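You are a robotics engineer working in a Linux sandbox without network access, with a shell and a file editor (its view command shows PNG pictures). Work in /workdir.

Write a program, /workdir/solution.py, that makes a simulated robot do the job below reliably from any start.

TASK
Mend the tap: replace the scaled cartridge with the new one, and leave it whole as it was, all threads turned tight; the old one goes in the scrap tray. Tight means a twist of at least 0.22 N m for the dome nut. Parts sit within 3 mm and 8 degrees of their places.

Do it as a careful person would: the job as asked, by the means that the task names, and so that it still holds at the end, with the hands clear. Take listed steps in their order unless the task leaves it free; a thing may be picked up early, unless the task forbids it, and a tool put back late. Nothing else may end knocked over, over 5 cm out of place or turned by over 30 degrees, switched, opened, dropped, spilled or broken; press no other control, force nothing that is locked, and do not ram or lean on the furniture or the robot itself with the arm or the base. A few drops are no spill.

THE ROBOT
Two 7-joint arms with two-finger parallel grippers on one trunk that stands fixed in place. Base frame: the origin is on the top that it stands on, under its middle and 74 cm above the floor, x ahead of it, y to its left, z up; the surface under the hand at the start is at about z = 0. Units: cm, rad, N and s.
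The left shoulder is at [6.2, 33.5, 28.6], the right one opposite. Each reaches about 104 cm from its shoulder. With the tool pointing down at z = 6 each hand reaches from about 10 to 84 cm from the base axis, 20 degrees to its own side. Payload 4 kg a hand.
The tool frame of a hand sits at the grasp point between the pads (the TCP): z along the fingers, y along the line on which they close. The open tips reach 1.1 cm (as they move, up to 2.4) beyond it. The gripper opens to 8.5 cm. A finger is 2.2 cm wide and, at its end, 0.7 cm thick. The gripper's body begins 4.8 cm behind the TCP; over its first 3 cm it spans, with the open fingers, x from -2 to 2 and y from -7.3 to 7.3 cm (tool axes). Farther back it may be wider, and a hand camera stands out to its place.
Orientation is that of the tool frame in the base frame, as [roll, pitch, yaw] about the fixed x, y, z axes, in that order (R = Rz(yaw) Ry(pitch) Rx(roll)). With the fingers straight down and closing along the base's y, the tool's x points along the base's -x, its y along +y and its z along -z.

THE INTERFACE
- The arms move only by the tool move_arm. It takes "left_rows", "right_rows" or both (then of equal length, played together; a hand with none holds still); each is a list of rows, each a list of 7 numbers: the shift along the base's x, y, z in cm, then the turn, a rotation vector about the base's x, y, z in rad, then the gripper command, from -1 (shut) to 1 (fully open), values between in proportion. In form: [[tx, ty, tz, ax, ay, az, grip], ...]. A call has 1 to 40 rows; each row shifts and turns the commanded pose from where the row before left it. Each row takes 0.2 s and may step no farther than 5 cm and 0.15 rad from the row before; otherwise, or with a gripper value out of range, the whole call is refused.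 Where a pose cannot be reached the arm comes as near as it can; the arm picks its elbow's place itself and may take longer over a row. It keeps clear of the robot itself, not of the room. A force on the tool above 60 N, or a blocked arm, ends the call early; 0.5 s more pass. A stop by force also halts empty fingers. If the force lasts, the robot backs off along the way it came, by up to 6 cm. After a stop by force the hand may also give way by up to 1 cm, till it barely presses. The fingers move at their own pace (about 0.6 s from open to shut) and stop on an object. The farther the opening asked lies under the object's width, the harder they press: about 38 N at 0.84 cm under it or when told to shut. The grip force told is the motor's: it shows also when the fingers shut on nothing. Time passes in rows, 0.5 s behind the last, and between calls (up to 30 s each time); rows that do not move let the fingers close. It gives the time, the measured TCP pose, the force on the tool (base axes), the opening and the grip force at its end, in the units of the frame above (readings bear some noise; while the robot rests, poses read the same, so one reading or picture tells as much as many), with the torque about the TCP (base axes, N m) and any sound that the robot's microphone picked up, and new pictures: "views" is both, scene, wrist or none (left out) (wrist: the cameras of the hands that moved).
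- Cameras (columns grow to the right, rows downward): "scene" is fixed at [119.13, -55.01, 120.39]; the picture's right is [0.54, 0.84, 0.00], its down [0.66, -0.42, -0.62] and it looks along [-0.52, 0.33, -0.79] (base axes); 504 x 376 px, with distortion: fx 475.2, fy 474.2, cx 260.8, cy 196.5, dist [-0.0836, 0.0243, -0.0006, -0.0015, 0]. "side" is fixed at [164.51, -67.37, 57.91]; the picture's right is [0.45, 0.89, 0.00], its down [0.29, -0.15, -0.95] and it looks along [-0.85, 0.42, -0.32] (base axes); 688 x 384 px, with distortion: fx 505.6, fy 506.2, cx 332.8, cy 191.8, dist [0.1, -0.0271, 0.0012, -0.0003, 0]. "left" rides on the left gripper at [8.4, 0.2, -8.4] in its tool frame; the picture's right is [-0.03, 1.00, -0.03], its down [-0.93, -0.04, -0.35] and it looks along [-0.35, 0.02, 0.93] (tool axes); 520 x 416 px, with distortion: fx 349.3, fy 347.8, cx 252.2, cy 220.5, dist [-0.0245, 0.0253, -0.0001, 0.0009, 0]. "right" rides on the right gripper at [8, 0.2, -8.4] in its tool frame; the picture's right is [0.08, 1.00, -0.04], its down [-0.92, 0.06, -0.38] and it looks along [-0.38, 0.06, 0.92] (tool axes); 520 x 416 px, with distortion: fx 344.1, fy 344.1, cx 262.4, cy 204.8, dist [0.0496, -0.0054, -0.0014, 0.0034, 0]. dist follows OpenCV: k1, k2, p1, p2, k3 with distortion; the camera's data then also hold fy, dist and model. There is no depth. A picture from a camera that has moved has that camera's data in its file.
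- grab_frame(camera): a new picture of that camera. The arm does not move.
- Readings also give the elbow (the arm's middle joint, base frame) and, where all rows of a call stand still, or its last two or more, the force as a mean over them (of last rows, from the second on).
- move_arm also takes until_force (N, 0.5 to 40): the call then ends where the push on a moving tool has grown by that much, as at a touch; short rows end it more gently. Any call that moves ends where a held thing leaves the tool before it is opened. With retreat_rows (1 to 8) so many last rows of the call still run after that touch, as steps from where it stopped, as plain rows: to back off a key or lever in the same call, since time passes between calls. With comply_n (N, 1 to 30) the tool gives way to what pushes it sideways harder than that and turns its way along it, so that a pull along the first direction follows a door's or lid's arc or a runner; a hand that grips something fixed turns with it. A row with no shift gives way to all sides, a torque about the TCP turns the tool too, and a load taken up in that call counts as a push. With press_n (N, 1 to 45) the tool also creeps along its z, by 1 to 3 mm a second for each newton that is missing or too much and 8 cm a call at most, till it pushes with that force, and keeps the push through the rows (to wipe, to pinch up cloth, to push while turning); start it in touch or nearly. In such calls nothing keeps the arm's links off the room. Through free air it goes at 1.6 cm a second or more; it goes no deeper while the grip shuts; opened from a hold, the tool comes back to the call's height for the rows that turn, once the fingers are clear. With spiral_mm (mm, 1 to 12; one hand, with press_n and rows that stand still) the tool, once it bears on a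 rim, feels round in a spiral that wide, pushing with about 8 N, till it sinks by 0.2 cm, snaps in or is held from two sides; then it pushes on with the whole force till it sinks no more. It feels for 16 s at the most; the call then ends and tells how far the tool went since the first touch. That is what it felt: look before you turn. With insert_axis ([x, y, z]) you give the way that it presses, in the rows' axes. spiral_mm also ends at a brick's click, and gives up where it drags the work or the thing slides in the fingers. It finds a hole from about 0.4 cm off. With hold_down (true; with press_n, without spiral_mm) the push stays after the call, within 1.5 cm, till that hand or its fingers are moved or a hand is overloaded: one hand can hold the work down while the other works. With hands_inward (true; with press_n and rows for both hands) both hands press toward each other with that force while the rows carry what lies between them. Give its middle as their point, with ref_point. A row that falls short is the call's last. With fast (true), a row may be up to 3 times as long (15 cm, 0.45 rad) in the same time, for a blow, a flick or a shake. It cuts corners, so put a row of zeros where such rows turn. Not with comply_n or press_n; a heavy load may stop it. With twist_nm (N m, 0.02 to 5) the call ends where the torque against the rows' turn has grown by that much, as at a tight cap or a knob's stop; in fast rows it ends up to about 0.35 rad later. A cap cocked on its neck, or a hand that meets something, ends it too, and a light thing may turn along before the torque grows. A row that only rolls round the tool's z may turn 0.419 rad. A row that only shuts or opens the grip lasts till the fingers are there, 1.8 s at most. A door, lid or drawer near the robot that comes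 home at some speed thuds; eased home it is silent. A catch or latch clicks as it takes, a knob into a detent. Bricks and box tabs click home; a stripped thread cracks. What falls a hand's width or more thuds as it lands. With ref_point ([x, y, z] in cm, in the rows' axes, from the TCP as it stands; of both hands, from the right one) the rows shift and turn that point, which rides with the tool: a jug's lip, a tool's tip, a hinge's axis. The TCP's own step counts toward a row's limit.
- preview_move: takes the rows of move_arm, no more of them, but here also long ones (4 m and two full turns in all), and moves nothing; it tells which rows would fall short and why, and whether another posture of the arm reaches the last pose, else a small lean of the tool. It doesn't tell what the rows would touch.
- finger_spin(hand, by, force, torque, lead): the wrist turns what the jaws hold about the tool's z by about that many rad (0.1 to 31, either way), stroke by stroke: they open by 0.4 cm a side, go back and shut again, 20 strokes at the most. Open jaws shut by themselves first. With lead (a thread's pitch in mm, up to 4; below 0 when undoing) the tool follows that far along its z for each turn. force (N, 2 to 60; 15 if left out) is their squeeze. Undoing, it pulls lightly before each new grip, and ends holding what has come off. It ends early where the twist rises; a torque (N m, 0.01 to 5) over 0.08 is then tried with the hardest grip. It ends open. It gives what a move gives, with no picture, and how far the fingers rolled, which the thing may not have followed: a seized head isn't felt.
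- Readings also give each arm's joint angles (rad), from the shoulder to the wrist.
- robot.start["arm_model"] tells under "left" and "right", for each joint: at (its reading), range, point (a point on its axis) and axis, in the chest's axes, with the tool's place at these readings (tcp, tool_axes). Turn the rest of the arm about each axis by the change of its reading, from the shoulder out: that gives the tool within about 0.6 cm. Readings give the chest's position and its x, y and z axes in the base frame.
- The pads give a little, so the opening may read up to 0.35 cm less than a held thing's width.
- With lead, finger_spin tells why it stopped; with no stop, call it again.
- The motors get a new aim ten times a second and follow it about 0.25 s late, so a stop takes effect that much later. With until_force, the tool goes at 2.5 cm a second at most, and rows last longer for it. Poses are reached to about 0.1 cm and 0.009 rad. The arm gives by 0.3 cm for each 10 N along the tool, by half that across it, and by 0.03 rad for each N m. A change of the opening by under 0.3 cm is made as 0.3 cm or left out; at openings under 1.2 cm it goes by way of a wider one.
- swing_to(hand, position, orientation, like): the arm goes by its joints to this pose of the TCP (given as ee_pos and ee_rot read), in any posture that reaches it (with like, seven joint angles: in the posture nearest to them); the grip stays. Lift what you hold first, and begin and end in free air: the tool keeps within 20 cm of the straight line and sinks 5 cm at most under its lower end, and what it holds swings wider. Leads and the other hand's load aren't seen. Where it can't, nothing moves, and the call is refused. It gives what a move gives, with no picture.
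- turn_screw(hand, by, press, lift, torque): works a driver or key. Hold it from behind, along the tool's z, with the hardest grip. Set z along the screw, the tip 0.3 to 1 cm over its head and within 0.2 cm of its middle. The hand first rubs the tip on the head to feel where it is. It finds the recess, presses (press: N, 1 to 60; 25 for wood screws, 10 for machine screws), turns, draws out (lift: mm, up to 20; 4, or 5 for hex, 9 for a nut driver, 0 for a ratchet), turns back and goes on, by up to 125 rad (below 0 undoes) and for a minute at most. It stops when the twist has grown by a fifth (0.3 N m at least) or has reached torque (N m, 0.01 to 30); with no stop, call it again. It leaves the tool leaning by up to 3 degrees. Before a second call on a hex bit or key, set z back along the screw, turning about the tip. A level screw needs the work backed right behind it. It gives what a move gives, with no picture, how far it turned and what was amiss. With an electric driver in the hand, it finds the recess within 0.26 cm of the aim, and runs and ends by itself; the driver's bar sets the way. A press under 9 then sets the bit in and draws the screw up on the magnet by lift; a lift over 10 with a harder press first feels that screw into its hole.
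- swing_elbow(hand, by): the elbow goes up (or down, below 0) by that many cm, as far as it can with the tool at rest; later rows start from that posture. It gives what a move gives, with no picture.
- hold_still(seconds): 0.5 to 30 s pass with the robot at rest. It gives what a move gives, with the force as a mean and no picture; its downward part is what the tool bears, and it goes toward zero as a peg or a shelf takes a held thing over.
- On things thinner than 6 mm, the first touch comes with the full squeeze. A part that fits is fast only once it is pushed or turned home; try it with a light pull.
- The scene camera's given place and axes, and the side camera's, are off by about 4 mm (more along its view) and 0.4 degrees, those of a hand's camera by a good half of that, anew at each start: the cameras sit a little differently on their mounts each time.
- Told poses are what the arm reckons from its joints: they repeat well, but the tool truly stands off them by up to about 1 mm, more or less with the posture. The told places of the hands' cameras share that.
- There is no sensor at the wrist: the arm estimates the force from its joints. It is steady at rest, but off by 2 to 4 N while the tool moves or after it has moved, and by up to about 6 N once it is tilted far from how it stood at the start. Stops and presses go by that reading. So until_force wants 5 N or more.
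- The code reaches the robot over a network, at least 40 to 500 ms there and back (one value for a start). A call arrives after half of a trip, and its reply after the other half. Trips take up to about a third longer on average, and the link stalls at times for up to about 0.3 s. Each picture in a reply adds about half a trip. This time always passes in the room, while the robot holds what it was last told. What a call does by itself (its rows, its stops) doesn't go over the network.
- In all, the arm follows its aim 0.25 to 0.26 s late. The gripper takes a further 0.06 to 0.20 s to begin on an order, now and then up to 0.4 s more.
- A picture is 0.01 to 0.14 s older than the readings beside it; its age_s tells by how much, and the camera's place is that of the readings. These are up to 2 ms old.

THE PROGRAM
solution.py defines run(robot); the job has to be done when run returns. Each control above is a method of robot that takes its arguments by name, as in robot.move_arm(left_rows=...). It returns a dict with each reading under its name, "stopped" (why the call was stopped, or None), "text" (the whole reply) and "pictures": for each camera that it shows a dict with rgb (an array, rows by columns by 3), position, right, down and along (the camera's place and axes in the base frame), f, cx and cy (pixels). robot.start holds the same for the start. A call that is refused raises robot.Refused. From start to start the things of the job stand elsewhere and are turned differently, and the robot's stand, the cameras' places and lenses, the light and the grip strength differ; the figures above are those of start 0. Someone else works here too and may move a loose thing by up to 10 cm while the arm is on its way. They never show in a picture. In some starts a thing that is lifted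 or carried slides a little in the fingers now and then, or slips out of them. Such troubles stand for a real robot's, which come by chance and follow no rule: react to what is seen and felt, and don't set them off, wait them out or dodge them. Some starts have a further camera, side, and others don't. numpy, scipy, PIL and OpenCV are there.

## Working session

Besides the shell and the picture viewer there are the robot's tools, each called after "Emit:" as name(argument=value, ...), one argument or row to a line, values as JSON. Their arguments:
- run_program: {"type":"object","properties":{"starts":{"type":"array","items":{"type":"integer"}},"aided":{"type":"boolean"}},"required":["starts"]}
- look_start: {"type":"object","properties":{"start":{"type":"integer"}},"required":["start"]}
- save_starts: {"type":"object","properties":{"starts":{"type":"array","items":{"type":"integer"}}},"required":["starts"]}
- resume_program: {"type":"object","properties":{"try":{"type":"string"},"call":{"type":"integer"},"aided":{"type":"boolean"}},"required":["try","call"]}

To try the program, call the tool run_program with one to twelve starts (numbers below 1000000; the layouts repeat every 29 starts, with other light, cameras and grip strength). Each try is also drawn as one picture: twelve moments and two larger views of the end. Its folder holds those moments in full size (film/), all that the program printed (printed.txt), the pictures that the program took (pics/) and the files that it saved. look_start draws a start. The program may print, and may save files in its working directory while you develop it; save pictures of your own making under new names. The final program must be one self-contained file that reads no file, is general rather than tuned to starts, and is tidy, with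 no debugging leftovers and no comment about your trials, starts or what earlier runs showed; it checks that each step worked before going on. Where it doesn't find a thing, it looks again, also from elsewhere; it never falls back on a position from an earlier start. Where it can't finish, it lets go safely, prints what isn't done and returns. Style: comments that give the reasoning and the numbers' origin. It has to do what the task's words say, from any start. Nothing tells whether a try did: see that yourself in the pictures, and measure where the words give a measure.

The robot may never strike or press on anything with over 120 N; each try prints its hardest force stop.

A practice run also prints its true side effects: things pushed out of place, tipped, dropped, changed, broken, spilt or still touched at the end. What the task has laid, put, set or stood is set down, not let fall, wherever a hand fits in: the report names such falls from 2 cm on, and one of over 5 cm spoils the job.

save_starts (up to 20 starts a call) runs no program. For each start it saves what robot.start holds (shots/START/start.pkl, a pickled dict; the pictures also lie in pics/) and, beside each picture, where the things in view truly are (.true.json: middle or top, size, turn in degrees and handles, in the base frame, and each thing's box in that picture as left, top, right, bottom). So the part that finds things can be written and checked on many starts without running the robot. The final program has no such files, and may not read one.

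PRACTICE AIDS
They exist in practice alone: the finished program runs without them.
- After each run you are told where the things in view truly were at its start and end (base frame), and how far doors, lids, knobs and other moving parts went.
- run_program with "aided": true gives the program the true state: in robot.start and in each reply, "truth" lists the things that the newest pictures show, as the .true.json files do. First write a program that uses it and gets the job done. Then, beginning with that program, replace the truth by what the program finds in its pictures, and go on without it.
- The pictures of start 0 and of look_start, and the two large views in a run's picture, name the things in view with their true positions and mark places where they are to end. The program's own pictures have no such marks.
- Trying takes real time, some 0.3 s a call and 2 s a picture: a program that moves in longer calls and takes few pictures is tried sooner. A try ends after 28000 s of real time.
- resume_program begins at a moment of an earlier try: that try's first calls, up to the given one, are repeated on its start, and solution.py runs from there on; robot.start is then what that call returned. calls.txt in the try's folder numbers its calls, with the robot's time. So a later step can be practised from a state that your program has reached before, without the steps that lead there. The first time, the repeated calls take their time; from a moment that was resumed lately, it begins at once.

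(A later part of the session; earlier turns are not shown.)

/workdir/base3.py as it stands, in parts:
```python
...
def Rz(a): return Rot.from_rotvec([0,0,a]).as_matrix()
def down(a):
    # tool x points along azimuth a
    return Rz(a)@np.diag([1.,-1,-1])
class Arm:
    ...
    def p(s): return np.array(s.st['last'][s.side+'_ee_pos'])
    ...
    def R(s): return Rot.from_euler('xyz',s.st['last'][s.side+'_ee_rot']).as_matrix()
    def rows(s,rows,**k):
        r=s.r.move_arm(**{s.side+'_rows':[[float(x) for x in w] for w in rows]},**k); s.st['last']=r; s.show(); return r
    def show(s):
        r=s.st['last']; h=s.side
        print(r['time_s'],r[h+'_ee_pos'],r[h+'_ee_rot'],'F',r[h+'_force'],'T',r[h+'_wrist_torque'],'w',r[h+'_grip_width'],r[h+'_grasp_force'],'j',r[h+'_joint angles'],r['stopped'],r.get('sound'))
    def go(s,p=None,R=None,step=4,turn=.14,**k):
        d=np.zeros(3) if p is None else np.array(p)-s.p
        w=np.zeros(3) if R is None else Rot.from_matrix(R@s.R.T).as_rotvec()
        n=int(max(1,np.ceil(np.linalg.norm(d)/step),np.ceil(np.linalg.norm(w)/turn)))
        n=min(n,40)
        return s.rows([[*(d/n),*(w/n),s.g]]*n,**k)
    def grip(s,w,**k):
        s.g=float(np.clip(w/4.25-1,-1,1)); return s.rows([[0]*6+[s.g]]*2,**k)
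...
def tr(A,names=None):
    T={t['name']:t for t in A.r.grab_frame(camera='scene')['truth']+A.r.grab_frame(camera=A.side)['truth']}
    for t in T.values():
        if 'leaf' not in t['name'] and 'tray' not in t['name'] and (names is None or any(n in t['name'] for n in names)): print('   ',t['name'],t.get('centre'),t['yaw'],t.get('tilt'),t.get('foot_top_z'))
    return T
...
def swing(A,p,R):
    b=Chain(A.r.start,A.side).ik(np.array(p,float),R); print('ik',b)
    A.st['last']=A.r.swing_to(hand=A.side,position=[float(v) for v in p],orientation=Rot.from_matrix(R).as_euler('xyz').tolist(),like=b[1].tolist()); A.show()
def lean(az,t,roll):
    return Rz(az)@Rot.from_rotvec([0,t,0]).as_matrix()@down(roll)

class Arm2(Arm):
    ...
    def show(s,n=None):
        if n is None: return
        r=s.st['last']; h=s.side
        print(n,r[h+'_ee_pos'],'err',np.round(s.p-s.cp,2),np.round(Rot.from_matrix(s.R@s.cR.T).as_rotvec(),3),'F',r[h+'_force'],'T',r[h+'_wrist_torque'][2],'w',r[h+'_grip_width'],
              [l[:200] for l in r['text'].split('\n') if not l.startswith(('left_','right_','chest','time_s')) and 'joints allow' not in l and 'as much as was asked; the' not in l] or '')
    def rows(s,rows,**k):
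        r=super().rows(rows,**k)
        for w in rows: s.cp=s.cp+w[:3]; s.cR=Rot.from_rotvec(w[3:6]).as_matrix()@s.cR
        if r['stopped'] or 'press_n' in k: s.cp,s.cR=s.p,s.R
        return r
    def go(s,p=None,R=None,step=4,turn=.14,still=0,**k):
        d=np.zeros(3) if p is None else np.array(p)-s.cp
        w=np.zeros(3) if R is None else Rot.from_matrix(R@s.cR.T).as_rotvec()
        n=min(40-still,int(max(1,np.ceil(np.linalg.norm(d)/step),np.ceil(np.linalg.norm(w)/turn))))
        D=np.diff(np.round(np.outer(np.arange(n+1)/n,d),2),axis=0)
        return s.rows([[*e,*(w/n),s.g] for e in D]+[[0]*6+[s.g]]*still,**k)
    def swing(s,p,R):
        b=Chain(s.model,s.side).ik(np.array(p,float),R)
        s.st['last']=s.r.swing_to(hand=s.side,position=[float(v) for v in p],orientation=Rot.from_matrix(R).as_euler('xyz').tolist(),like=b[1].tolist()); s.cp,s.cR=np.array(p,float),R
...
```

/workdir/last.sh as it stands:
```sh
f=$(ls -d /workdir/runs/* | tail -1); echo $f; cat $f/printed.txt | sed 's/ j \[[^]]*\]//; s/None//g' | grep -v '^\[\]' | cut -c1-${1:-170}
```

```bash
cd /workdir; sh last.sh 250 | sed 's/err \[0. 0. 0.\] \[0. 0. 0.\]//' | head -26; tail -3 runs/013*/calls.txt
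```

```text
/workdir/runs/013_start29
H [54.04, -12.13, 5.33]  F [-9.2, 16.4, 33.3] T -0.33 w 0.0 ['taken']
H [54.02, -12.12, 5.32]  F [-8.3, 13.3, 34.3] T -0.2 w 0.0 
H [54.02, -12.11, 5.31]  F [-7.1, 11.5, 34.6] T -0.16 w 0.0 
H [54.01, -12.1, 5.31]  F [-4.6, 8.8, 34.5] T -0.14 w 0.0 
nut on [57.83, -17.29, 13.68]  F [0.1, 0.4, -0.2] T 0.05 w 4.92 
    dome nut [57.7, -17.3, 12.5] 69.0 0 [11.1, 13.9]
134 275.5 s move_arm
135 275.8 s grab_frame
136 276.0 s grab_frame
```

```bash
cd /workdir; cat base3.py > solution.py; cat >> solution.py <<'E'
def run(robot):
    st={'last':robot.start}; A=Arm2(robot,'right',st); A.g=-1; H=Arm2(robot,'left',st); H.g=-1
    yaw=np.radians(19); R=down(yaw); az=yaw+np.radians(110)
    A.rows([[0]*6+[-1]]*3,press_n=8,spiral_mm=4); A.show('   spiral'); tr(A,['nut'])
    if A.p[2]>13: A.rows([[0]*6+[-1]]*3,press_n=8,spiral_mm=3); A.show('   spiral'); tr(A,['nut'])
    x,y=57.95,-17.3
    for i in range(12):
        A.grip(0)
        r=A.go(None,down(az+np.pi-np.pi/3),press_n=6,twist_nm=.4); A.show('turn'); tr(A,['nut'])
        if r['stopped']: break
        A.grip(6); A.go([x,y,A.p[2]],down(az+np.pi+np.pi/3)); A.show('back')
    for i in range(8):
        A.go(None,Rz(-.02)@A.cR,still=2); A.show('more')
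    tr(A,['nut','body'])
    A.grip(6.5); A.show('open'); A.go([x,y,20])
E
```

```text
(no output)
```

Emit:
resume_program(
  try="013_start29",
  call=136,
  aided=true,
)

```text
start 29: the program ran to its end; ended at 375 s after 61 calls; force stops 0; side effects: mixer body is still touched; picture: runs/014_start29/film.png
truly, at the start (base frame, cm): mixer tap body middle [59.0, -16.0, 5.4], turned 19.0 degrees; new cartridge middle [39.5, -16.4, 3.2], turned -15.0 degrees; dome nut middle [57.3, -16.6, 11.0], turned -52.0 degrees; tap lever middle [59.9, -15.7, 14.0], turned 19.0 degrees; scrap tray top [81.8, -3.4, 0.4], turned 16.0 degrees; mixer tap leaflet middle [45.0, 24.6, 13.3], turned 5.0 degrees
truly, at the end (base frame, cm): mixer tap body middle [60.1, -16.5, 5.4], turned 21.0 degrees; new cartridge middle [39.5, -16.4, 3.2], turned -15.0 degrees; dome nut middle [58.4, -17.1, 11.1], turned -114.0 degrees; tap lever middle [40.6, -25.1, 1.2], turned 19.0 degrees; scaled cartridge middle [58.5, -17.1, 11.1], turned 20.0 degrees; scrap tray top [81.8, -3.4, 0.4], turned 16.0 degrees; scrap tray middle [81.8, -3.4, 1.1], turned 16.0 degrees; mixer tap leaflet middle [45.0, 24.6, 13.3], turned 5.0 degrees
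  dome nut [57.9, -17.4, 11.2] 70.0 0 [9.8, 12.6]
back [58.36, -16.87, 11.55] err [ 0.41  0.43 -0.29] [ 0.002  0.009 -0.   ] F [0.4, 0.3, -1.1] T 0.08 w 6.04 
turn [57.74, -17.81, 11.69] err [0. 0. 0.] [0. 0. 0.] F [-12.9, -12.8, 6.8] T 0.1 w 4.92 
    dome nut [57.9, -17.4, 11.1] -49.0 0 [9.7, 12.5]
back [58.56, -16.67, 11.45] err [ 0.61  0.63 -0.25] [0.006 0.019 0.005] F [-1.5, -3.9, -1.2] T 0.15 w 6.01 
turn [58.11, -17.81, 11.58] err [0. 0. 0.] [0. 0. 0.] F [-11.9, -19.7, 7.4] T 0.1 w 4.85 
    dome nut [58.4, -17.1, 11.1] -66.0 0 [9.7, 12.5]
back [58.4, -16.51, 11.35] err [ 0.45  0.79 -0.23] [-0.001  0.019  0.004] F [-1.3, -7.3, -0.4] T 0.02 w 6.07 
turn [58.29, -17.29, 11.5] err [0. 0. 0.] [0. 0. 0.] F [-4.3, -18.3, 5.7] T 0.03 w 4.92 
    dome nut [58.4, -17.1, 11.1] -103.0 0 [9.7, 12.5]
back [58.12, -16.46, 11.22] err [ 0.17  0.84 -0.28] [-0.006  0.016  0.007] F [0.0, -9.2, -1.5] T -0.06 w 6.11 
turn [58.41, -17.05, 11.43] err [0. 0. 0.] [0. 0. 0.] F [4.0, -12.7, 5.3] T 0.04 w 4.88 
    dome nut [58.4, -17.1, 11.1] -137.0 0 [9.7, 12.5]
back [57.65, -16.57, 11.12] err [-0.3   0.73 -0.31] [-0.003  0.011 -0.002] F [-0.6, -6.3, 0.5] T -0.16 w 6.07 
turn [57.76, -17.16, 11.44] err [0. 0. 0.] [0. 0. 0.] F [0.9, -1.2, -2.2] T -0.06 w 4.85 ['stopped in row 2 (right hand): the torque grew by the amount asked; the commanded pose is now the measured one']
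    dome nut [58.4, -17.1, 11.1] -106.0 0 [9.7, 12.5]
more [57.76, -17.15, 11.44] err [0.   0.01 0.  ] [-0.    -0.     0.004] F [0.8, -0.1, 0.5] T 0.21 w 4.85 
more [57.75, -17.14, 11.44] err [-0.01  0.02  0.  ] [ 0.    -0.001  0.002] F [1.2, 0.1, 0.7] T 0.25 w 4.85 
more [57.75, -17.13, 11.44] err [-0.01  0.03  0.  ] [0.001 0.    0.004] F [1.8, 0.7, -1.8] T 0.19 w 4.85 
more [57.75, -17.12, 11.44] err [-0.01  0.04  0.  ] [ 0.002 -0.001  0.005] F [0.8, 0.7, -2.3] T 0.14 w 4.85 
more [57.76, -17.09, 11.45] err [0.   0.07 0.01] [ 0.001 -0.001 -0.003] F [0.8, 0.3, -2.0] T 0.17 w 4.85 
more [57.76, -17.08, 11.45] err [0.   0.08 0.01] [ 0.001 -0.001  0.001] F [1.0, 0.5, -2.0] T 0.1 w 4.85 
more [57.76, -17.07, 11.45] err [0.   0.09 0.01] [ 0.002 -0.001  0.003] F [2.1, 2.1, -2.1] T 0.08 w 4.85 
more [57.76, -17.06, 11.45] err [0.   0.1  0.01] [ 0.002 -0.001  0.002] F [2.1, 1.6, -2.2] T 0.02 w 4.85 
    mixer tap body [60.1, -16.5, 5.4] 21.0 0 [0.0, 10.7]
    dome nut [58.4, -17.1, 11.1] -114.0 0 [9.7, 12.5]
open [57.76, -17.12, 11.44] err [0.   0.04 0.  ] [ 0.002 -0.001  0.002] F [0.1, -0.2, -0.4] T -0.11 w 6.47
```

```bash
cd /workdir; sh last.sh 200 | sed 's/err \[0. 0. 0.\] \[0. 0. 0.\]//' | head -20; tail -3 runs/014*/calls.txt
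```

```text
/workdir/runs/014_start29
   spiral [57.94, -17.31, 12.63]  F [1.9, 0.5, -1.1] T -0.04 w 4.92 ['the right tool went since the first touch: [0.08, -0.04, -1.05]', 'stopped in row 3 (right hand): it sank
    dome nut [57.9, -17.4, 11.4] 69.0 0 [10.0, 12.8]
turn [57.86, -17.36, 12.55]  F [-2.6, -2.2, 6.1] T 0.18 w 4.92 
    dome nut [57.9, -17.4, 11.3] -50.0 0 [9.9, 12.7]
back [58.02, -17.25, 12.16] err [ 0.07  0.05 -0.4 ] [ 0.003  0.003 -0.002] F [1.9, 0.7, 0.0] T -0.01 w 6.01 
turn [57.85, -17.42, 12.19]  F [-5.3, -3.5, 5.0] T -0.01 w 4.92 
    dome nut [57.9, -17.4, 11.3] -170.0 0 [9.9, 12.7]
back [58.15, -17.1, 11.87] err [ 0.2   0.2  -0.31] [-0.    -0.003 -0.003] F [1.0, 1.3, -1.1] T -0.04 w 6.01 
turn [57.8, -17.57, 11.84]  F [-8.5, -7.8, 6.7] T 0.13 w 4.88 
    dome nut [57.9, -17.4, 11.2] 70.0 0 [9.8, 12.6]
back [58.36, -16.87, 11.55] err [ 0.41  0.43 -0.29] [ 0.002  0.009 -0.   ] F [0.4, 0.3, -1.1] T 0.08 w 6.04 
turn [57.74, -17.81, 11.69]  F [-12.9, -12.8, 6.8] T 0.1 w 4.92 
    dome nut [57.9, -17.4, 11.1] -49.0 0 [9.7, 12.5]
back [58.56, -16.67, 11.45] err [ 0.61  0.63 -0.25] [0.006 0.019 0.005] F [-1.5, -3.9, -1.2] T 0.15 w 6.01 
turn [58.11, -17.81, 11.58]  F [-11.9, -19.7, 7.4] T 0.1 w 4.85 
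    dome nut [58.4, -17.1, 11.1] -66.0 0 [9.7, 12.5]
back [58.4, -16.51, 11.35] err [ 0.45  0.79 -0.23] [-0.001  0.019  0.004] F [-1.3, -7.3, -0.4] T 0.02 w 6.07 
turn [58.29, -17.29, 11.5]  F [-4.3, -18.3, 5.7] T 0.03 w 4.92 
    dome nut [58.4, -17.1, 11.1] -103.0 0 [9.7, 12.5]
195 372.1 s grab_frame
196 373.4 s move_arm
197 375.4 s move_arm
```

```bash
cd /workdir
cat base3.py > solution.py; cat >> solution.py <<'E'
def run(robot):
    st={'last':robot.start}; A=Arm2(robot,'right',st); A.g=-1; H=Arm2(robot,'left',st); H.g=-1
    yaw=np.radians(19); R=down(yaw); az=yaw+np.radians(110)
    x,y,z=A.p
    for i in range(12):
        A.grip(0); A.go([x,y,z-.25])
        r=A.go([x,y,z-.3],down(az+np.pi-np.pi/3),twist_nm=.4); A.show('turn'); tr(A,['nut']); z=A.p[2]
        if r['stopped']: break
        A.go([x,y,z]); A.grip(6); A.go([x,y,z],down(az+np.pi+np.pi/3),turn=.4)
    for i in range(8):
        A.go(None,Rz(-.02)@A.cR,still=2); A.show('more')
    tr(A,['nut','body'])
    A.grip(6.5); A.show('open'); A.go([x,y,20])
    s=np.array([37.93,-26.02,0.]); A.go(s+[0,0,20]); A.swing(s+[0,0,10],R); A.go(s+[0,0,2.5]); A.grip(0); A.go(s+[0,0,19]); A.go([x,y,19])
    for dx,da in [(0,0),(.2,0),(0,4),(0,0)]:
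        A.swing([x+dx,y,18],down(yaw+np.radians(da))); tr(A,['lever'])
        A.go([x+dx,y,14.5],step=.2,until_force=6); A.show('lever on')
        A.rows([[0]*6+[-1]]*3,press_n=35,spiral_mm=4); A.show('   spiral'); tr(A,['lever'])
        A.go(A.cp+[0,0,3],step=.2)
E
```

```text
(no output)
```

Emit:
resume_program(
  try="014_start29",
  call=137,
  aided=true,
)

```text
start 29: the program ran to its end; ended at 477 s after 127 calls; force stops 0; side effects: mixer body is still touched; mixer lever is still touched; picture: runs/015_start29/film.png
truly, at the start (base frame, cm): mixer tap body middle [59.0, -16.0, 5.4], turned 19.0 degrees; new cartridge middle [39.5, -16.4, 3.2], turned -15.0 degrees; dome nut middle [57.3, -16.6, 11.0], turned -52.0 degrees; tap lever middle [59.9, -15.7, 14.0], turned 19.0 degrees; scrap tray top [81.8, -3.4, 0.4], turned 16.0 degrees; mixer tap leaflet middle [45.0, 24.6, 13.3], turned 5.0 degrees
truly, at the end (base frame, cm): mixer tap body middle [59.7, -16.8, 5.4], turned 19.0 degrees; new cartridge middle [39.5, -16.4, 3.2], turned -15.0 degrees; dome nut middle [58.0, -17.4, 10.8], turned 33.0 degrees; tap lever middle [60.7, -16.5, 16.9], turned 18.0 degrees; scaled cartridge middle [58.1, -17.4, 11.1], turned 18.0 degrees; scrap tray top [81.8, -3.4, 0.4], turned 16.0 degrees; scrap tray middle [81.8, -3.4, 1.1], turned 16.0 degrees; mixer tap leaflet middle [45.0, 24.6, 13.3], turned 5.0 degrees
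29, 12.04] err [-0.01  0.01 -0.02] [-0.003 -0.002  0.029] F [2.1, 0.0, -0.8] T 0.27 w 4.85 
more [57.9, -17.29, 12.03] err [ 0.    0.01 -0.03] [-0.002 -0.001  0.03 ] F [1.4, -1.4, 0.1] T 0.5 w 4.88 
more [57.9, -17.29, 12.03] err [ 0.    0.01 -0.03] [-0.003 -0.002  0.031] F [1.9, 0.3, -1.3] T 0.44 w 4.88 
    mixer tap body [59.7, -16.8, 5.4] 19.0 0 [0.0, 10.7]
    dome nut [57.9, -17.4, 10.8] 33.0 0 [9.4, 12.2]
open [57.9, -17.29, 12.07] err [0.   0.01 0.01] [-0.003 -0.002  0.01 ] F [-0.3, -1.3, -1.3] T -0.01 w 6.57 
    tap lever [60.6, -16.3, 16.7] 19.0 1 [15.4, 17.9]
lever on [57.95, -17.28, 16.6] err [0. 0. 0.] [0. 0. 0.] F [-0.3, -0.5, -0.5] T 0.03 w 3.63 
   spiral [57.95, -17.37, 15.43] err [0. 0. 0.] [0. 0. 0.] F [-0.6, 0.0, 0.4] T 0.14 w 3.63 ['the right tool went since the first touch: [-0.02, -0.11, -1.19]', 'stopped in row 3 (right hand): it sank and bears again, or is held from two sides; the commanded pose is now the measured one']
    tap lever [60.6, -16.5, 14.1] 19.0 0 [12.9, 15.3]
    tap lever [60.8, -16.4, 16.7] 19.0 0 [15.5, 17.9]
lever on [58.11, -17.32, 16.73] err [0. 0. 0.] [0. 0. 0.] F [0.4, -0.9, -0.6] T 0.04 w 3.63 
   spiral [57.9, -17.34, 15.41] err [0. 0. 0.] [0. 0. 0.] F [0.2, -0.5, 0.0] T -0.08 w 3.63 ['the right tool went since the first touch: [-0.24, -0.02, -1.35]', 'stopped in row 3 (right hand): it sank and bears again, or is held from two sides; the commanded pose is now the measured one']
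    tap lever [60.6, -16.5, 14.1] 19.0 0 [12.9, 15.3]
    tap lever [60.5, -16.2, 16.7] 23.0 1 [15.5, 17.9]
lever on [57.9, -17.37, 16.54] err [0. 0. 0.] [0. 0. 0.] F [0.3, -0.2, -0.8] T 0.15 w 3.63 
   spiral [57.92, -17.35, 15.39] err [0. 0. 0.] [0. 0. 0.] F [0.7, -0.2, -0.2] T 0.0 w 3.63 ['the right tool went since the first touch: [-0.01, 0.0, -1.15]', 'stopped in row 3 (right hand): it sank and bears again, or is held from two sides; the commanded pose is now the measured one']
    tap lever [60.5, -16.3, 14.1] 23.0 0 [12.9, 15.3]
    tap lever [60.6, -16.5, 16.7] 19.0 0 [15.6, 17.9]
lever on [57.91, -17.34, 16.55] err [0. 0. 0.] [0. 0. 0.] F [0.5, -0.2, -1.3] T 0.03 w 3.63 
   spiral [57.93, -17.37, 15.24] err [0. 0. 0.] [0. 0. 0.] F [0.5, 0.8, -1.8] T 0.05 w 3.63 ['the right tool went since the first touch: [-0.01, -0.03, -0.13]', 'heard: snap', 'stopped in row 3 (right hand): it sank and bears again, or is held from two sides; the commanded pose is now the measured one']
    tap lever [60.6, -16.5, 14.0] 18.0 0 [12.8, 15.1]
```

```bash
cd /workdir; sh last.sh 160 | sed 's/err \[0. 0. 0.\] \[0. 0. 0.\]//' | head -32 | tail -24; tail -3 runs/015*/calls.txt
```

```text
    dome nut [57.9, -17.4, 11.1] -50.0 0 [9.7, 12.5]
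turn [57.96, -17.29, 12.44] err [0.01 0.03 0.24] [-0.001  0.002  0.003] F [-1.5, -2.0, 4.5] T 0.09 w 4.92 
    dome nut [57.9, -17.4, 11.1] -171.0 0 [9.7, 12.5]
turn [57.95, -17.36, 12.35] err [ 0.   -0.04  0.21] [-0.002 -0.001  0.001] F [0.2, -0.4, 3.0] T -0.02 w 4.85 
    dome nut [57.9, -17.4, 11.0] 69.0 0 [9.6, 12.4]
turn [57.95, -17.33, 12.24] err [ 0.   -0.01  0.19] [-0.004  0.001  0.005] F [-1.4, -1.2, 5.0] T 0.09 w 4.92 
    dome nut [57.9, -17.4, 11.0] -50.0 0 [9.6, 12.3]
turn [57.95, -17.32, 12.19] err [0.   0.   0.25] [-0.002 -0.001  0.003] F [-2.2, -1.1, 2.8] T 0.01 w 4.92 
    dome nut [57.9, -17.4, 10.9] -170.0 0 [9.5, 12.3]
turn [57.95, -17.34, 12.16] err [ 0.   -0.02  0.27] [-0.003 -0.     0.005] F [-0.1, -0.7, 3.0] T 0.03 w 4.85 
    dome nut [57.9, -17.4, 10.8] 70.0 0 [9.4, 12.2]
turn [57.9, -17.3, 12.06]  F [-2.2, -4.1, 1.2] T -0.37 w 4.88 ['stopped in row 7 (right hand): the torque grew by the amount asked; the
    dome nut [57.9, -17.4, 10.8] 38.0 0 [9.4, 12.2]
more [57.9, -17.3, 12.05] err [ 0.    0.   -0.01] [-0.002 -0.001  0.016] F [-0.1, -2.3, 0.3] T -0.13 w 4.85 
more [57.9, -17.3, 12.05] err [ 0.    0.   -0.01] [-0.002 -0.001  0.023] F [1.5, 0.2, -0.9] T 0.34 w 4.85 
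more [57.9, -17.29, 12.05] err [ 0.    0.01 -0.01] [-0.003 -0.003  0.022] F [1.2, -0.8, -0.2] T 0.0 w 4.85 
more [57.9, -17.29, 12.05] err [ 0.    0.01 -0.01] [-0.002 -0.001  0.022] F [2.0, 0.4, -0.4] T 0.54 w 4.85 
more [57.9, -17.29, 12.04] err [ 0.    0.01 -0.02] [-0.002 -0.001  0.027] F [1.1, -2.0, 0.3] T 0.13 w 4.85 
more [57.89, -17.29, 12.04] err [-0.01  0.01 -0.02] [-0.003 -0.002  0.029] F [2.1, 0.0, -0.8] T 0.27 w 4.85 
more [57.9, -17.29, 12.03] err [ 0.    0.01 -0.03] [-0.002 -0.001  0.03 ] F [1.4, -1.4, 0.1] T 0.5 w 4.88 
more [57.9, -17.29, 12.03] err [ 0.    0.01 -0.03] [-0.003 -0.002  0.031] F [1.9, 0.3, -1.3] T 0.44 w 4.88 
    mixer tap body [59.7, -16.8, 5.4] 19.0 0 [0.0, 10.7]
    dome nut [57.9, -17.4, 10.8] 33.0 0 [9.4, 12.2]
open [57.9, -17.29, 12.07] err [0.   0.01 0.01] [-0.003 -0.002  0.01 ] F [-0.3, -1.3, -1.3] T -0.01 w 6.57 
262 472.8 s grab_frame
263 473.0 s grab_frame
264 476.9 s move_arm
```

```bash
cd /workdir
grep -n "swing_to" runs/015*/calls.txt | tail -6 | tr '\n' ' '
cat base3.py > solution.py; cat >> solution.py <<'E'
def run(robot):
    st={'last':robot.start}; A=Arm2(robot,'right',st); A.g=-1; H=Arm2(robot,'left',st); H.g=-1
    yaw=np.radians(19); R=down(yaw); az=yaw+np.radians(110); x,y=57.93,-17.35
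    A.swing([x,y,18],R); A.go([x,y,14.5],step=.2,until_force=6)
    A.rows([[0]*6+[-1]]*3,press_n=15,spiral_mm=4); A.show('   spiral')
    for i in range(10):
        r=A.go(A.cp-[0,0,.3],still=2); print('push',r['right_force'],r['right_ee_pos'],r.get('heard'))
        if r.get('heard') or r['right_force'][2]>48: break
    tr(A,['lever'])
    A.go([x,y,19],step=.2)
    s=np.array([37.93,-26.02,0.]); A.go(s+[0,0,20]); A.go(s+[0,0,2.5]); A.grip(6.5); A.go(s+[0,0,19]); A.go([x,y,19])
    A.swing([x,y,18],down(az+np.pi+np.pi/3)); A.go([x,y,12]); A.grip(0)
    for i in range(16):
        r=A.go(None,Rz(-.03)@A.cR,still=2); print('tw',r['right_wrist_torque'][2],round(Rot.from_matrix(A.R@A.cR.T).as_rotvec()[2],3),r.get('heard'))
        if i%4==3: tr(A,['nut','body'])
E
```

```text
133:133 269.9 s swing_to 228:228 411.0 s swing_to 233:233 420.3 s swing_to 241:241 433.6 s swing_to 249:249 448.7 s swing_to 257:257 460.2 s swing_to 
```

Emit:
resume_program(
  try="015_start29",
  call=264,
  aided=true,
)

```text
start 29: the program ran to its end; ended at 549 s after 44 calls; force stops 1, the hardest at 60 N; side effects: mixer nut is still touched; picture: runs/016_start29/film.png
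truly, at the start (base frame, cm): mixer tap body middle [59.0, -16.0, 5.4], turned 19.0 degrees; new cartridge middle [39.5, -16.4, 3.2], turned -15.0 degrees; dome nut middle [57.3, -16.6, 11.0], turned -52.0 degrees; tap lever middle [59.9, -15.7, 14.0], turned 19.0 degrees; scrap tray top [81.8, -3.4, 0.4], turned 16.0 degrees; mixer tap leaflet middle [45.0, 24.6, 13.3], turned 5.0 degrees
truly, at the end (base frame, cm): mixer tap body middle [59.8, -17.3, 5.4], turned 1.0 degrees; new cartridge middle [39.5, -16.4, 3.2], turned -15.0 degrees; dome nut middle [57.9, -17.4, 10.8], turned 9.0 degrees; tap lever middle [40.3, -25.2, 1.2], turned 18.0 degrees; scaled cartridge middle [58.0, -17.4, 11.1], turned 0.0 degrees; scrap tray top [81.8, -3.4, 0.4], turned 16.0 degrees; scrap tray middle [81.8, -3.4, 1.1], turned 16.0 degrees; mixer tap leaflet middle [45.0, 24.6, 13.3], turned 5.0 degrees
   spiral [57.93, -17.38, 15.36] err [0. 0. 0.] [0. 0. 0.] F [-1.2, -1.3, 11.2] T -0.09 w 3.63 ['the right tool went since the first touch: [-0.01, -0.02, -0.04]']
push [-3.3, -2.3, 16.1] [57.95, -17.35, 15.36] None
push [-4.5, -2.5, 19.4] [57.95, -17.35, 15.36] None
push [-6.0, -3.1, 24.4] [57.95, -17.35, 15.35] None
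push [-7.7, -3.7, 29.4] [57.95, -17.35, 15.35] None
push [-9.4, -4.2, 34.1] [57.95, -17.35, 15.34] None
push [-8.4, -4.6, 34.5] [57.99, -17.39, 15.06] snap
    tap lever [60.7, -16.5, 14.0] 18.0 0 [12.8, 15.1]
tw 0.85 0.014 None
tw 0.17 0.017 None
tw 0.14 0.016 None
tw 0.56 0.019 None
    mixer tap body [59.7, -16.9, 5.4] 18.0 0 [0.0, 10.7]
    dome nut [57.9, -17.4, 10.8] 28.0 0 [9.4, 12.2]
tw 0.24 0.019 None
tw -0.06 0.023 None
tw 0.66 0.024 None
tw 0.44 0.022 None
    mixer tap body [59.7, -17.0, 5.4] 13.0 0 [0.0, 10.7]
    dome nut [57.9, -17.4, 10.8] 22.0 0 [9.4, 12.2]
tw 0.53 0.015 None
tw 0.86 0.016 None
tw 1.14 0.018 None
tw 0.42 0.02 None
    mixer tap body [59.8, -17.1, 5.4] 7.0 0 [0.0, 10.7]
    dome nut [57.9, -17.3, 10.8] 16.0 0 [9.4, 12.2]
tw 0.07 0.018 None
tw 0.74 0.02 None
tw 0.29 0.021 None
tw 0.2 0.02 None
    mixer tap body [59.8, -17.3, 5.4] 1.0 0 [0.0, 10.7]
    dome nut [57.9, -17.4, 10.8] 9.0 0 [9.4, 12.2]
```

```bash
cd /workdir; cat base3.py > solution.py; cat >> solution.py <<'E'
def run(robot):
    st={'last':robot.start}; A=Arm2(robot,'right',st); A.g=-1; H=Arm2(robot,'left',st); H.g=-1
    x,y=57.9,-17.35; az=np.radians(129)
    A.grip(6.5); Q=H.R
    H.go(H.cp+Rz(az)@[5,0,5]); hp=np.array([x,y,3])+Rz(.02)@[8.5,4.2,0]-2.4*Q[:,2]-1.1*Q[:,0]
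    Q=lean(np.radians(95),np.radians(52),0); hp=np.array([x,y,3])+Rz(.02)@[8.5,4.2,0]-2.4*Q[:,2]-1.1*Q[:,0]
    H.go(hp+[0,4,4],Q); H.go(hp+[0,0,.6]); H.rows([[0]*6+[-1]]*5,press_n=35,insert_axis=[-.25,.3,-1],hold_down=True); H.show('H')
    def ang():
        T={t['name']:t for t in robot.grab_frame(camera='right')['truth']}; return T['dome nut']['yaw'],T['mixer tap body']['yaw']
    def yw(): return round(np.degrees(np.arctan2(A.R[1,0],A.R[0,0])),1)
    A.go([x,y,12],down(-1.5)); A.grip(0); print(ang(),yw())
    A.go(None,Rz(.7)@A.cR,turn=.05); print('undone',ang(),yw())
    for tw in (.15,.2,.3,.3,.4,.5,.5,.7,.9,1.2,1.6):
        r=A.go(None,Rz(-.8)@A.cR,turn=.02,twist_nm=tw); print(tw,ang(),yw(),r['right_wrist_torque'][2],r.get('heard'),(r['stopped'] or '')[:60])
        if not r['stopped']: break
E
tail -1 runs/016*/calls.txt
```

```text
308 549.3 s grab_frame
```

Emit:
resume_program(
  try="016_start29",
  call=308,
  aided=true,
)

```text
start 29: the program ran to its end; ended at 600 s after 32 calls; force stops 1, the hardest at 60 N; side effects: mixer body is still touched; mixer nut is still touched; picture: runs/017_start29/film.png
truly, at the start (base frame, cm): mixer tap body middle [59.0, -16.0, 5.4], turned 19.0 degrees; new cartridge middle [39.5, -16.4, 3.2], turned -15.0 degrees; dome nut middle [57.3, -16.6, 11.0], turned -52.0 degrees; tap lever middle [59.9, -15.7, 14.0], turned 19.0 degrees; scrap tray top [81.8, -3.4, 0.4], turned 16.0 degrees; mixer tap leaflet middle [45.0, 24.6, 13.3], turned 5.0 degrees
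truly, at the end (base frame, cm): mixer tap body middle [59.8, -17.3, 5.4], turned 1.0 degrees; new cartridge middle [39.5, -16.4, 3.2], turned -15.0 degrees; dome nut middle [57.9, -17.4, 10.8], turned 7.0 degrees; tap lever middle [40.3, -25.2, 1.2], turned 18.0 degrees; scaled cartridge middle [58.0, -17.4, 11.1], turned 0.0 degrees; scrap tray top [81.8, -3.4, 0.4], turned 16.0 degrees; scrap tray middle [81.8, -3.4, 1.1], turned 16.0 degrees; mixer tap leaflet middle [45.0, 24.6, 13.3], turned 5.0 degrees
H [66.03, -11.52, 5.38] err [0. 0. 0.] [0. 0. 0.] F [2.7, -0.6, 20.6] T 0.01 w 0.0 ['stops so far: 1, the hardest at 60 N']
(9.0, 1.0) -86.9
undone (41.0, 1.0) -47.0
0.15 (40.0, 1.0) -48.3 -0.04 None stopped in row 3 (right hand): the torque grew by the amount
0.2 (22.0, 1.0) -66.3 0.11 None stopped in row 17 (right hand): the torque grew by the amoun
0.3 (22.0, 1.0) -67.0 -0.1 None stopped in row 3 (right hand): the torque grew by the amount
0.3 (21.0, 1.0) -67.7 -0.1 None stopped in row 3 (right hand): the torque grew by the amount
0.4 (18.0, 1.0) -71.4 0.04 None stopped in row 5 (right hand): the torque grew by the amount
0.5 (18.0, 1.0) -72.2 0.02 None stopped in row 3 (right hand): the torque grew by the amount
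0.5 (17.0, 1.0) -72.8 -0.21 None stopped in row 3 (right hand): the torque grew by the amount
0.7 (16.0, 1.0) -73.6 -0.26 None stopped in row 4 (right hand): the torque grew by the amount
0.9 (14.0, 1.0) -76.1 -0.11 None stopped in row 5 (right hand): the torque grew by the amount
1.2 (10.0, 1.0) -83.1 -0.01 None stopped in row 9 (right hand): the torque grew by the amount
1.6 (7.0, 1.0) -127.7 0.74 None
```

```bash
cd /workdir && ls -la && cat tools.py kin.py
```

```text
total 76
drwxr-xr-x  7 agent agent 4096 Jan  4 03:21 .
drwxr-xr-x 22 root  root  4096 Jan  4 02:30 ..
-rw-r--r--  1 agent agent 4496 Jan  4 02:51 base2.py
-rw-r--r--  1 agent agent 7578 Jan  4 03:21 base3.py
-rw-r--r--  1 agent agent 2128 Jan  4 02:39 base_explore.py
-rw-r--r--  1 agent agent 1518 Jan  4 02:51 kin.py
-rw-r--r--  1 agent agent  140 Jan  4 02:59 last.sh
drwxr-xr-x  2 agent agent 4096 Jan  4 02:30 pics
drwxr-xr-x 16 agent agent 4096 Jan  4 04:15 runs
drwxr-xr-x 37 agent agent 4096 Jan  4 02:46 shots
-rw-r--r--  1 agent agent 8659 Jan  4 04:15 solution.py
drwxr-xr-x  3 agent agent 4096 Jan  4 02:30 start0
-rw-r--r--  1 agent agent 1332 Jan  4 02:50 tools.py
drwxr-xr-x  2 agent agent 4096 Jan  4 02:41 v
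import pickle, json, glob, os, numpy as np, cv2
def load(s):
    return pickle.load(open(f'/workdir/shots/{s}/start.pkl','rb'))
def truth(s):
    T={}
    for f in glob.glob(f'/workdir/shots/{s}/pics/*true.json'):
        for t in json.load(open(f))['things']: T[t['name']]=t
    return T
def grid(ims,n,fn,sc=1):
    h=max(i.shape[0] for i in ims); w=max(i.shape[1] for i in ims)
    R=(len(ims)+n-1)//n
    G=np.zeros((R*h,n*w,3),np.uint8)
    for k,i in enumerate(ims):
        if i.ndim==2: i=np.dstack([i]*3)
        G[k//n*h:k//n*h+i.shape[0],k%n*w:k%n*w+i.shape[1]]=i
    if sc!=1: G=cv2.resize(G,None,fx=sc,fy=sc,interpolation=cv2.INTER_AREA if sc<1 else cv2.INTER_CUBIC)
    cv2.imwrite(fn,G[...,::-1])
def rp(run,name): return pickle.load(open(glob.glob(f'/workdir/runs/{run}*/{name}.pkl')[0],'rb'))
def proj(P,X):
    X=np.asarray(X,float)-P['position']; z=X@P['along']; x=X@P['right']/z; y=X@P['down']/z
    k1,k2,p1,p2,k3=P['dist']; r=x*x+y*y; d=1+k1*r+k2*r*r+k3*r**3
    return np.stack([P['f']*(x*d+2*p1*x*y+p2*(r+2*x*x))+P['cx'],P['fy']*(y*d+p1*(r+2*y*y)+2*p2*x*y)+P['cy']],-1)
def crop(P,X,half,out=400):
    u=proj(P,X); h=half*P['f']/((np.array(X)-P['position'])@P['along']); k=out/(2*h)
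    M=np.array([[k,0,out/2-k*u[0]],[0,k,out/2-k*u[1]]]); return cv2.warpAffine(P['rgb'],M,(out,out),flags=cv2.INTER_CUBIC),M
import numpy as np
from scipy.spatial.transform import Rotation as Rot
def rot(ax,a):
    x,y,z=ax; K=np.array([[0,-z,y],[z,0,-x],[-y,x,0]]); return np.eye(3)+np.sin(a)*K+(1-np.cos(a))*K@K
class Chain:
    def __init__(s,start,side):
        m=start['arm_model'][side]; o=np.array(start['chest position'])
        s.q0=np.array(m['at']); s.lo,s.hi=np.array(m['range']).T
        s.pt=np.array(m['point'])+o; s.ax=np.array(m['axis']); s.ax/=np.linalg.norm(s.ax,axis=1)[:,None]
        s.tcp=np.array(m['tcp'])+o; s.R0=np.array(m['tool_axes']).T
    def fk(s,q):
        R=np.eye(3); t=np.zeros(3); P=[];A=[]
        for i in range(7):
            P.append(R@s.pt[i]+t); A.append(R@s.ax[i])
            R=R@rot(s.ax[i],q[i]-s.q0[i]); t=P[-1]-R@s.pt[i]
        return R@s.tcp+t,R@s.R0,np.array(P),np.array(A)
    def ik(s,p,R):
        w=p-R[:,2]*31; sg=s.ax[0][2]; az=np.arctan2(w[1]-s.pt[0][1],w[0]-s.pt[0][0]); best=None
        for j5 in (0,1.5,-1.5):
            q=np.array([sg*az,.7,0,1.3,j5,1.,0.])
            for it in range(80):
                t,Q,P,A=s.fk(q); e=np.r_[(p-t)/40,Rot.from_matrix(R@Q.T).as_rotvec()]
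                if np.abs(e).max()<1e-4: break
                J=np.vstack([np.cross(A,t-P).T/40,A.T]); J[:,2]=0
                d=J.T@np.linalg.solve(J@J.T+1e-3*np.eye(6),e); q+=d*min(1,.4/np.abs(d).max())
            q=(q+np.pi)%(2*np.pi)-np.pi
            m=min((q-s.lo).min(),(s.hi-q).min())
            if np.abs(e).max()<1e-3 and (best is None or m>best[0]): best=(m,q)
        return best
```

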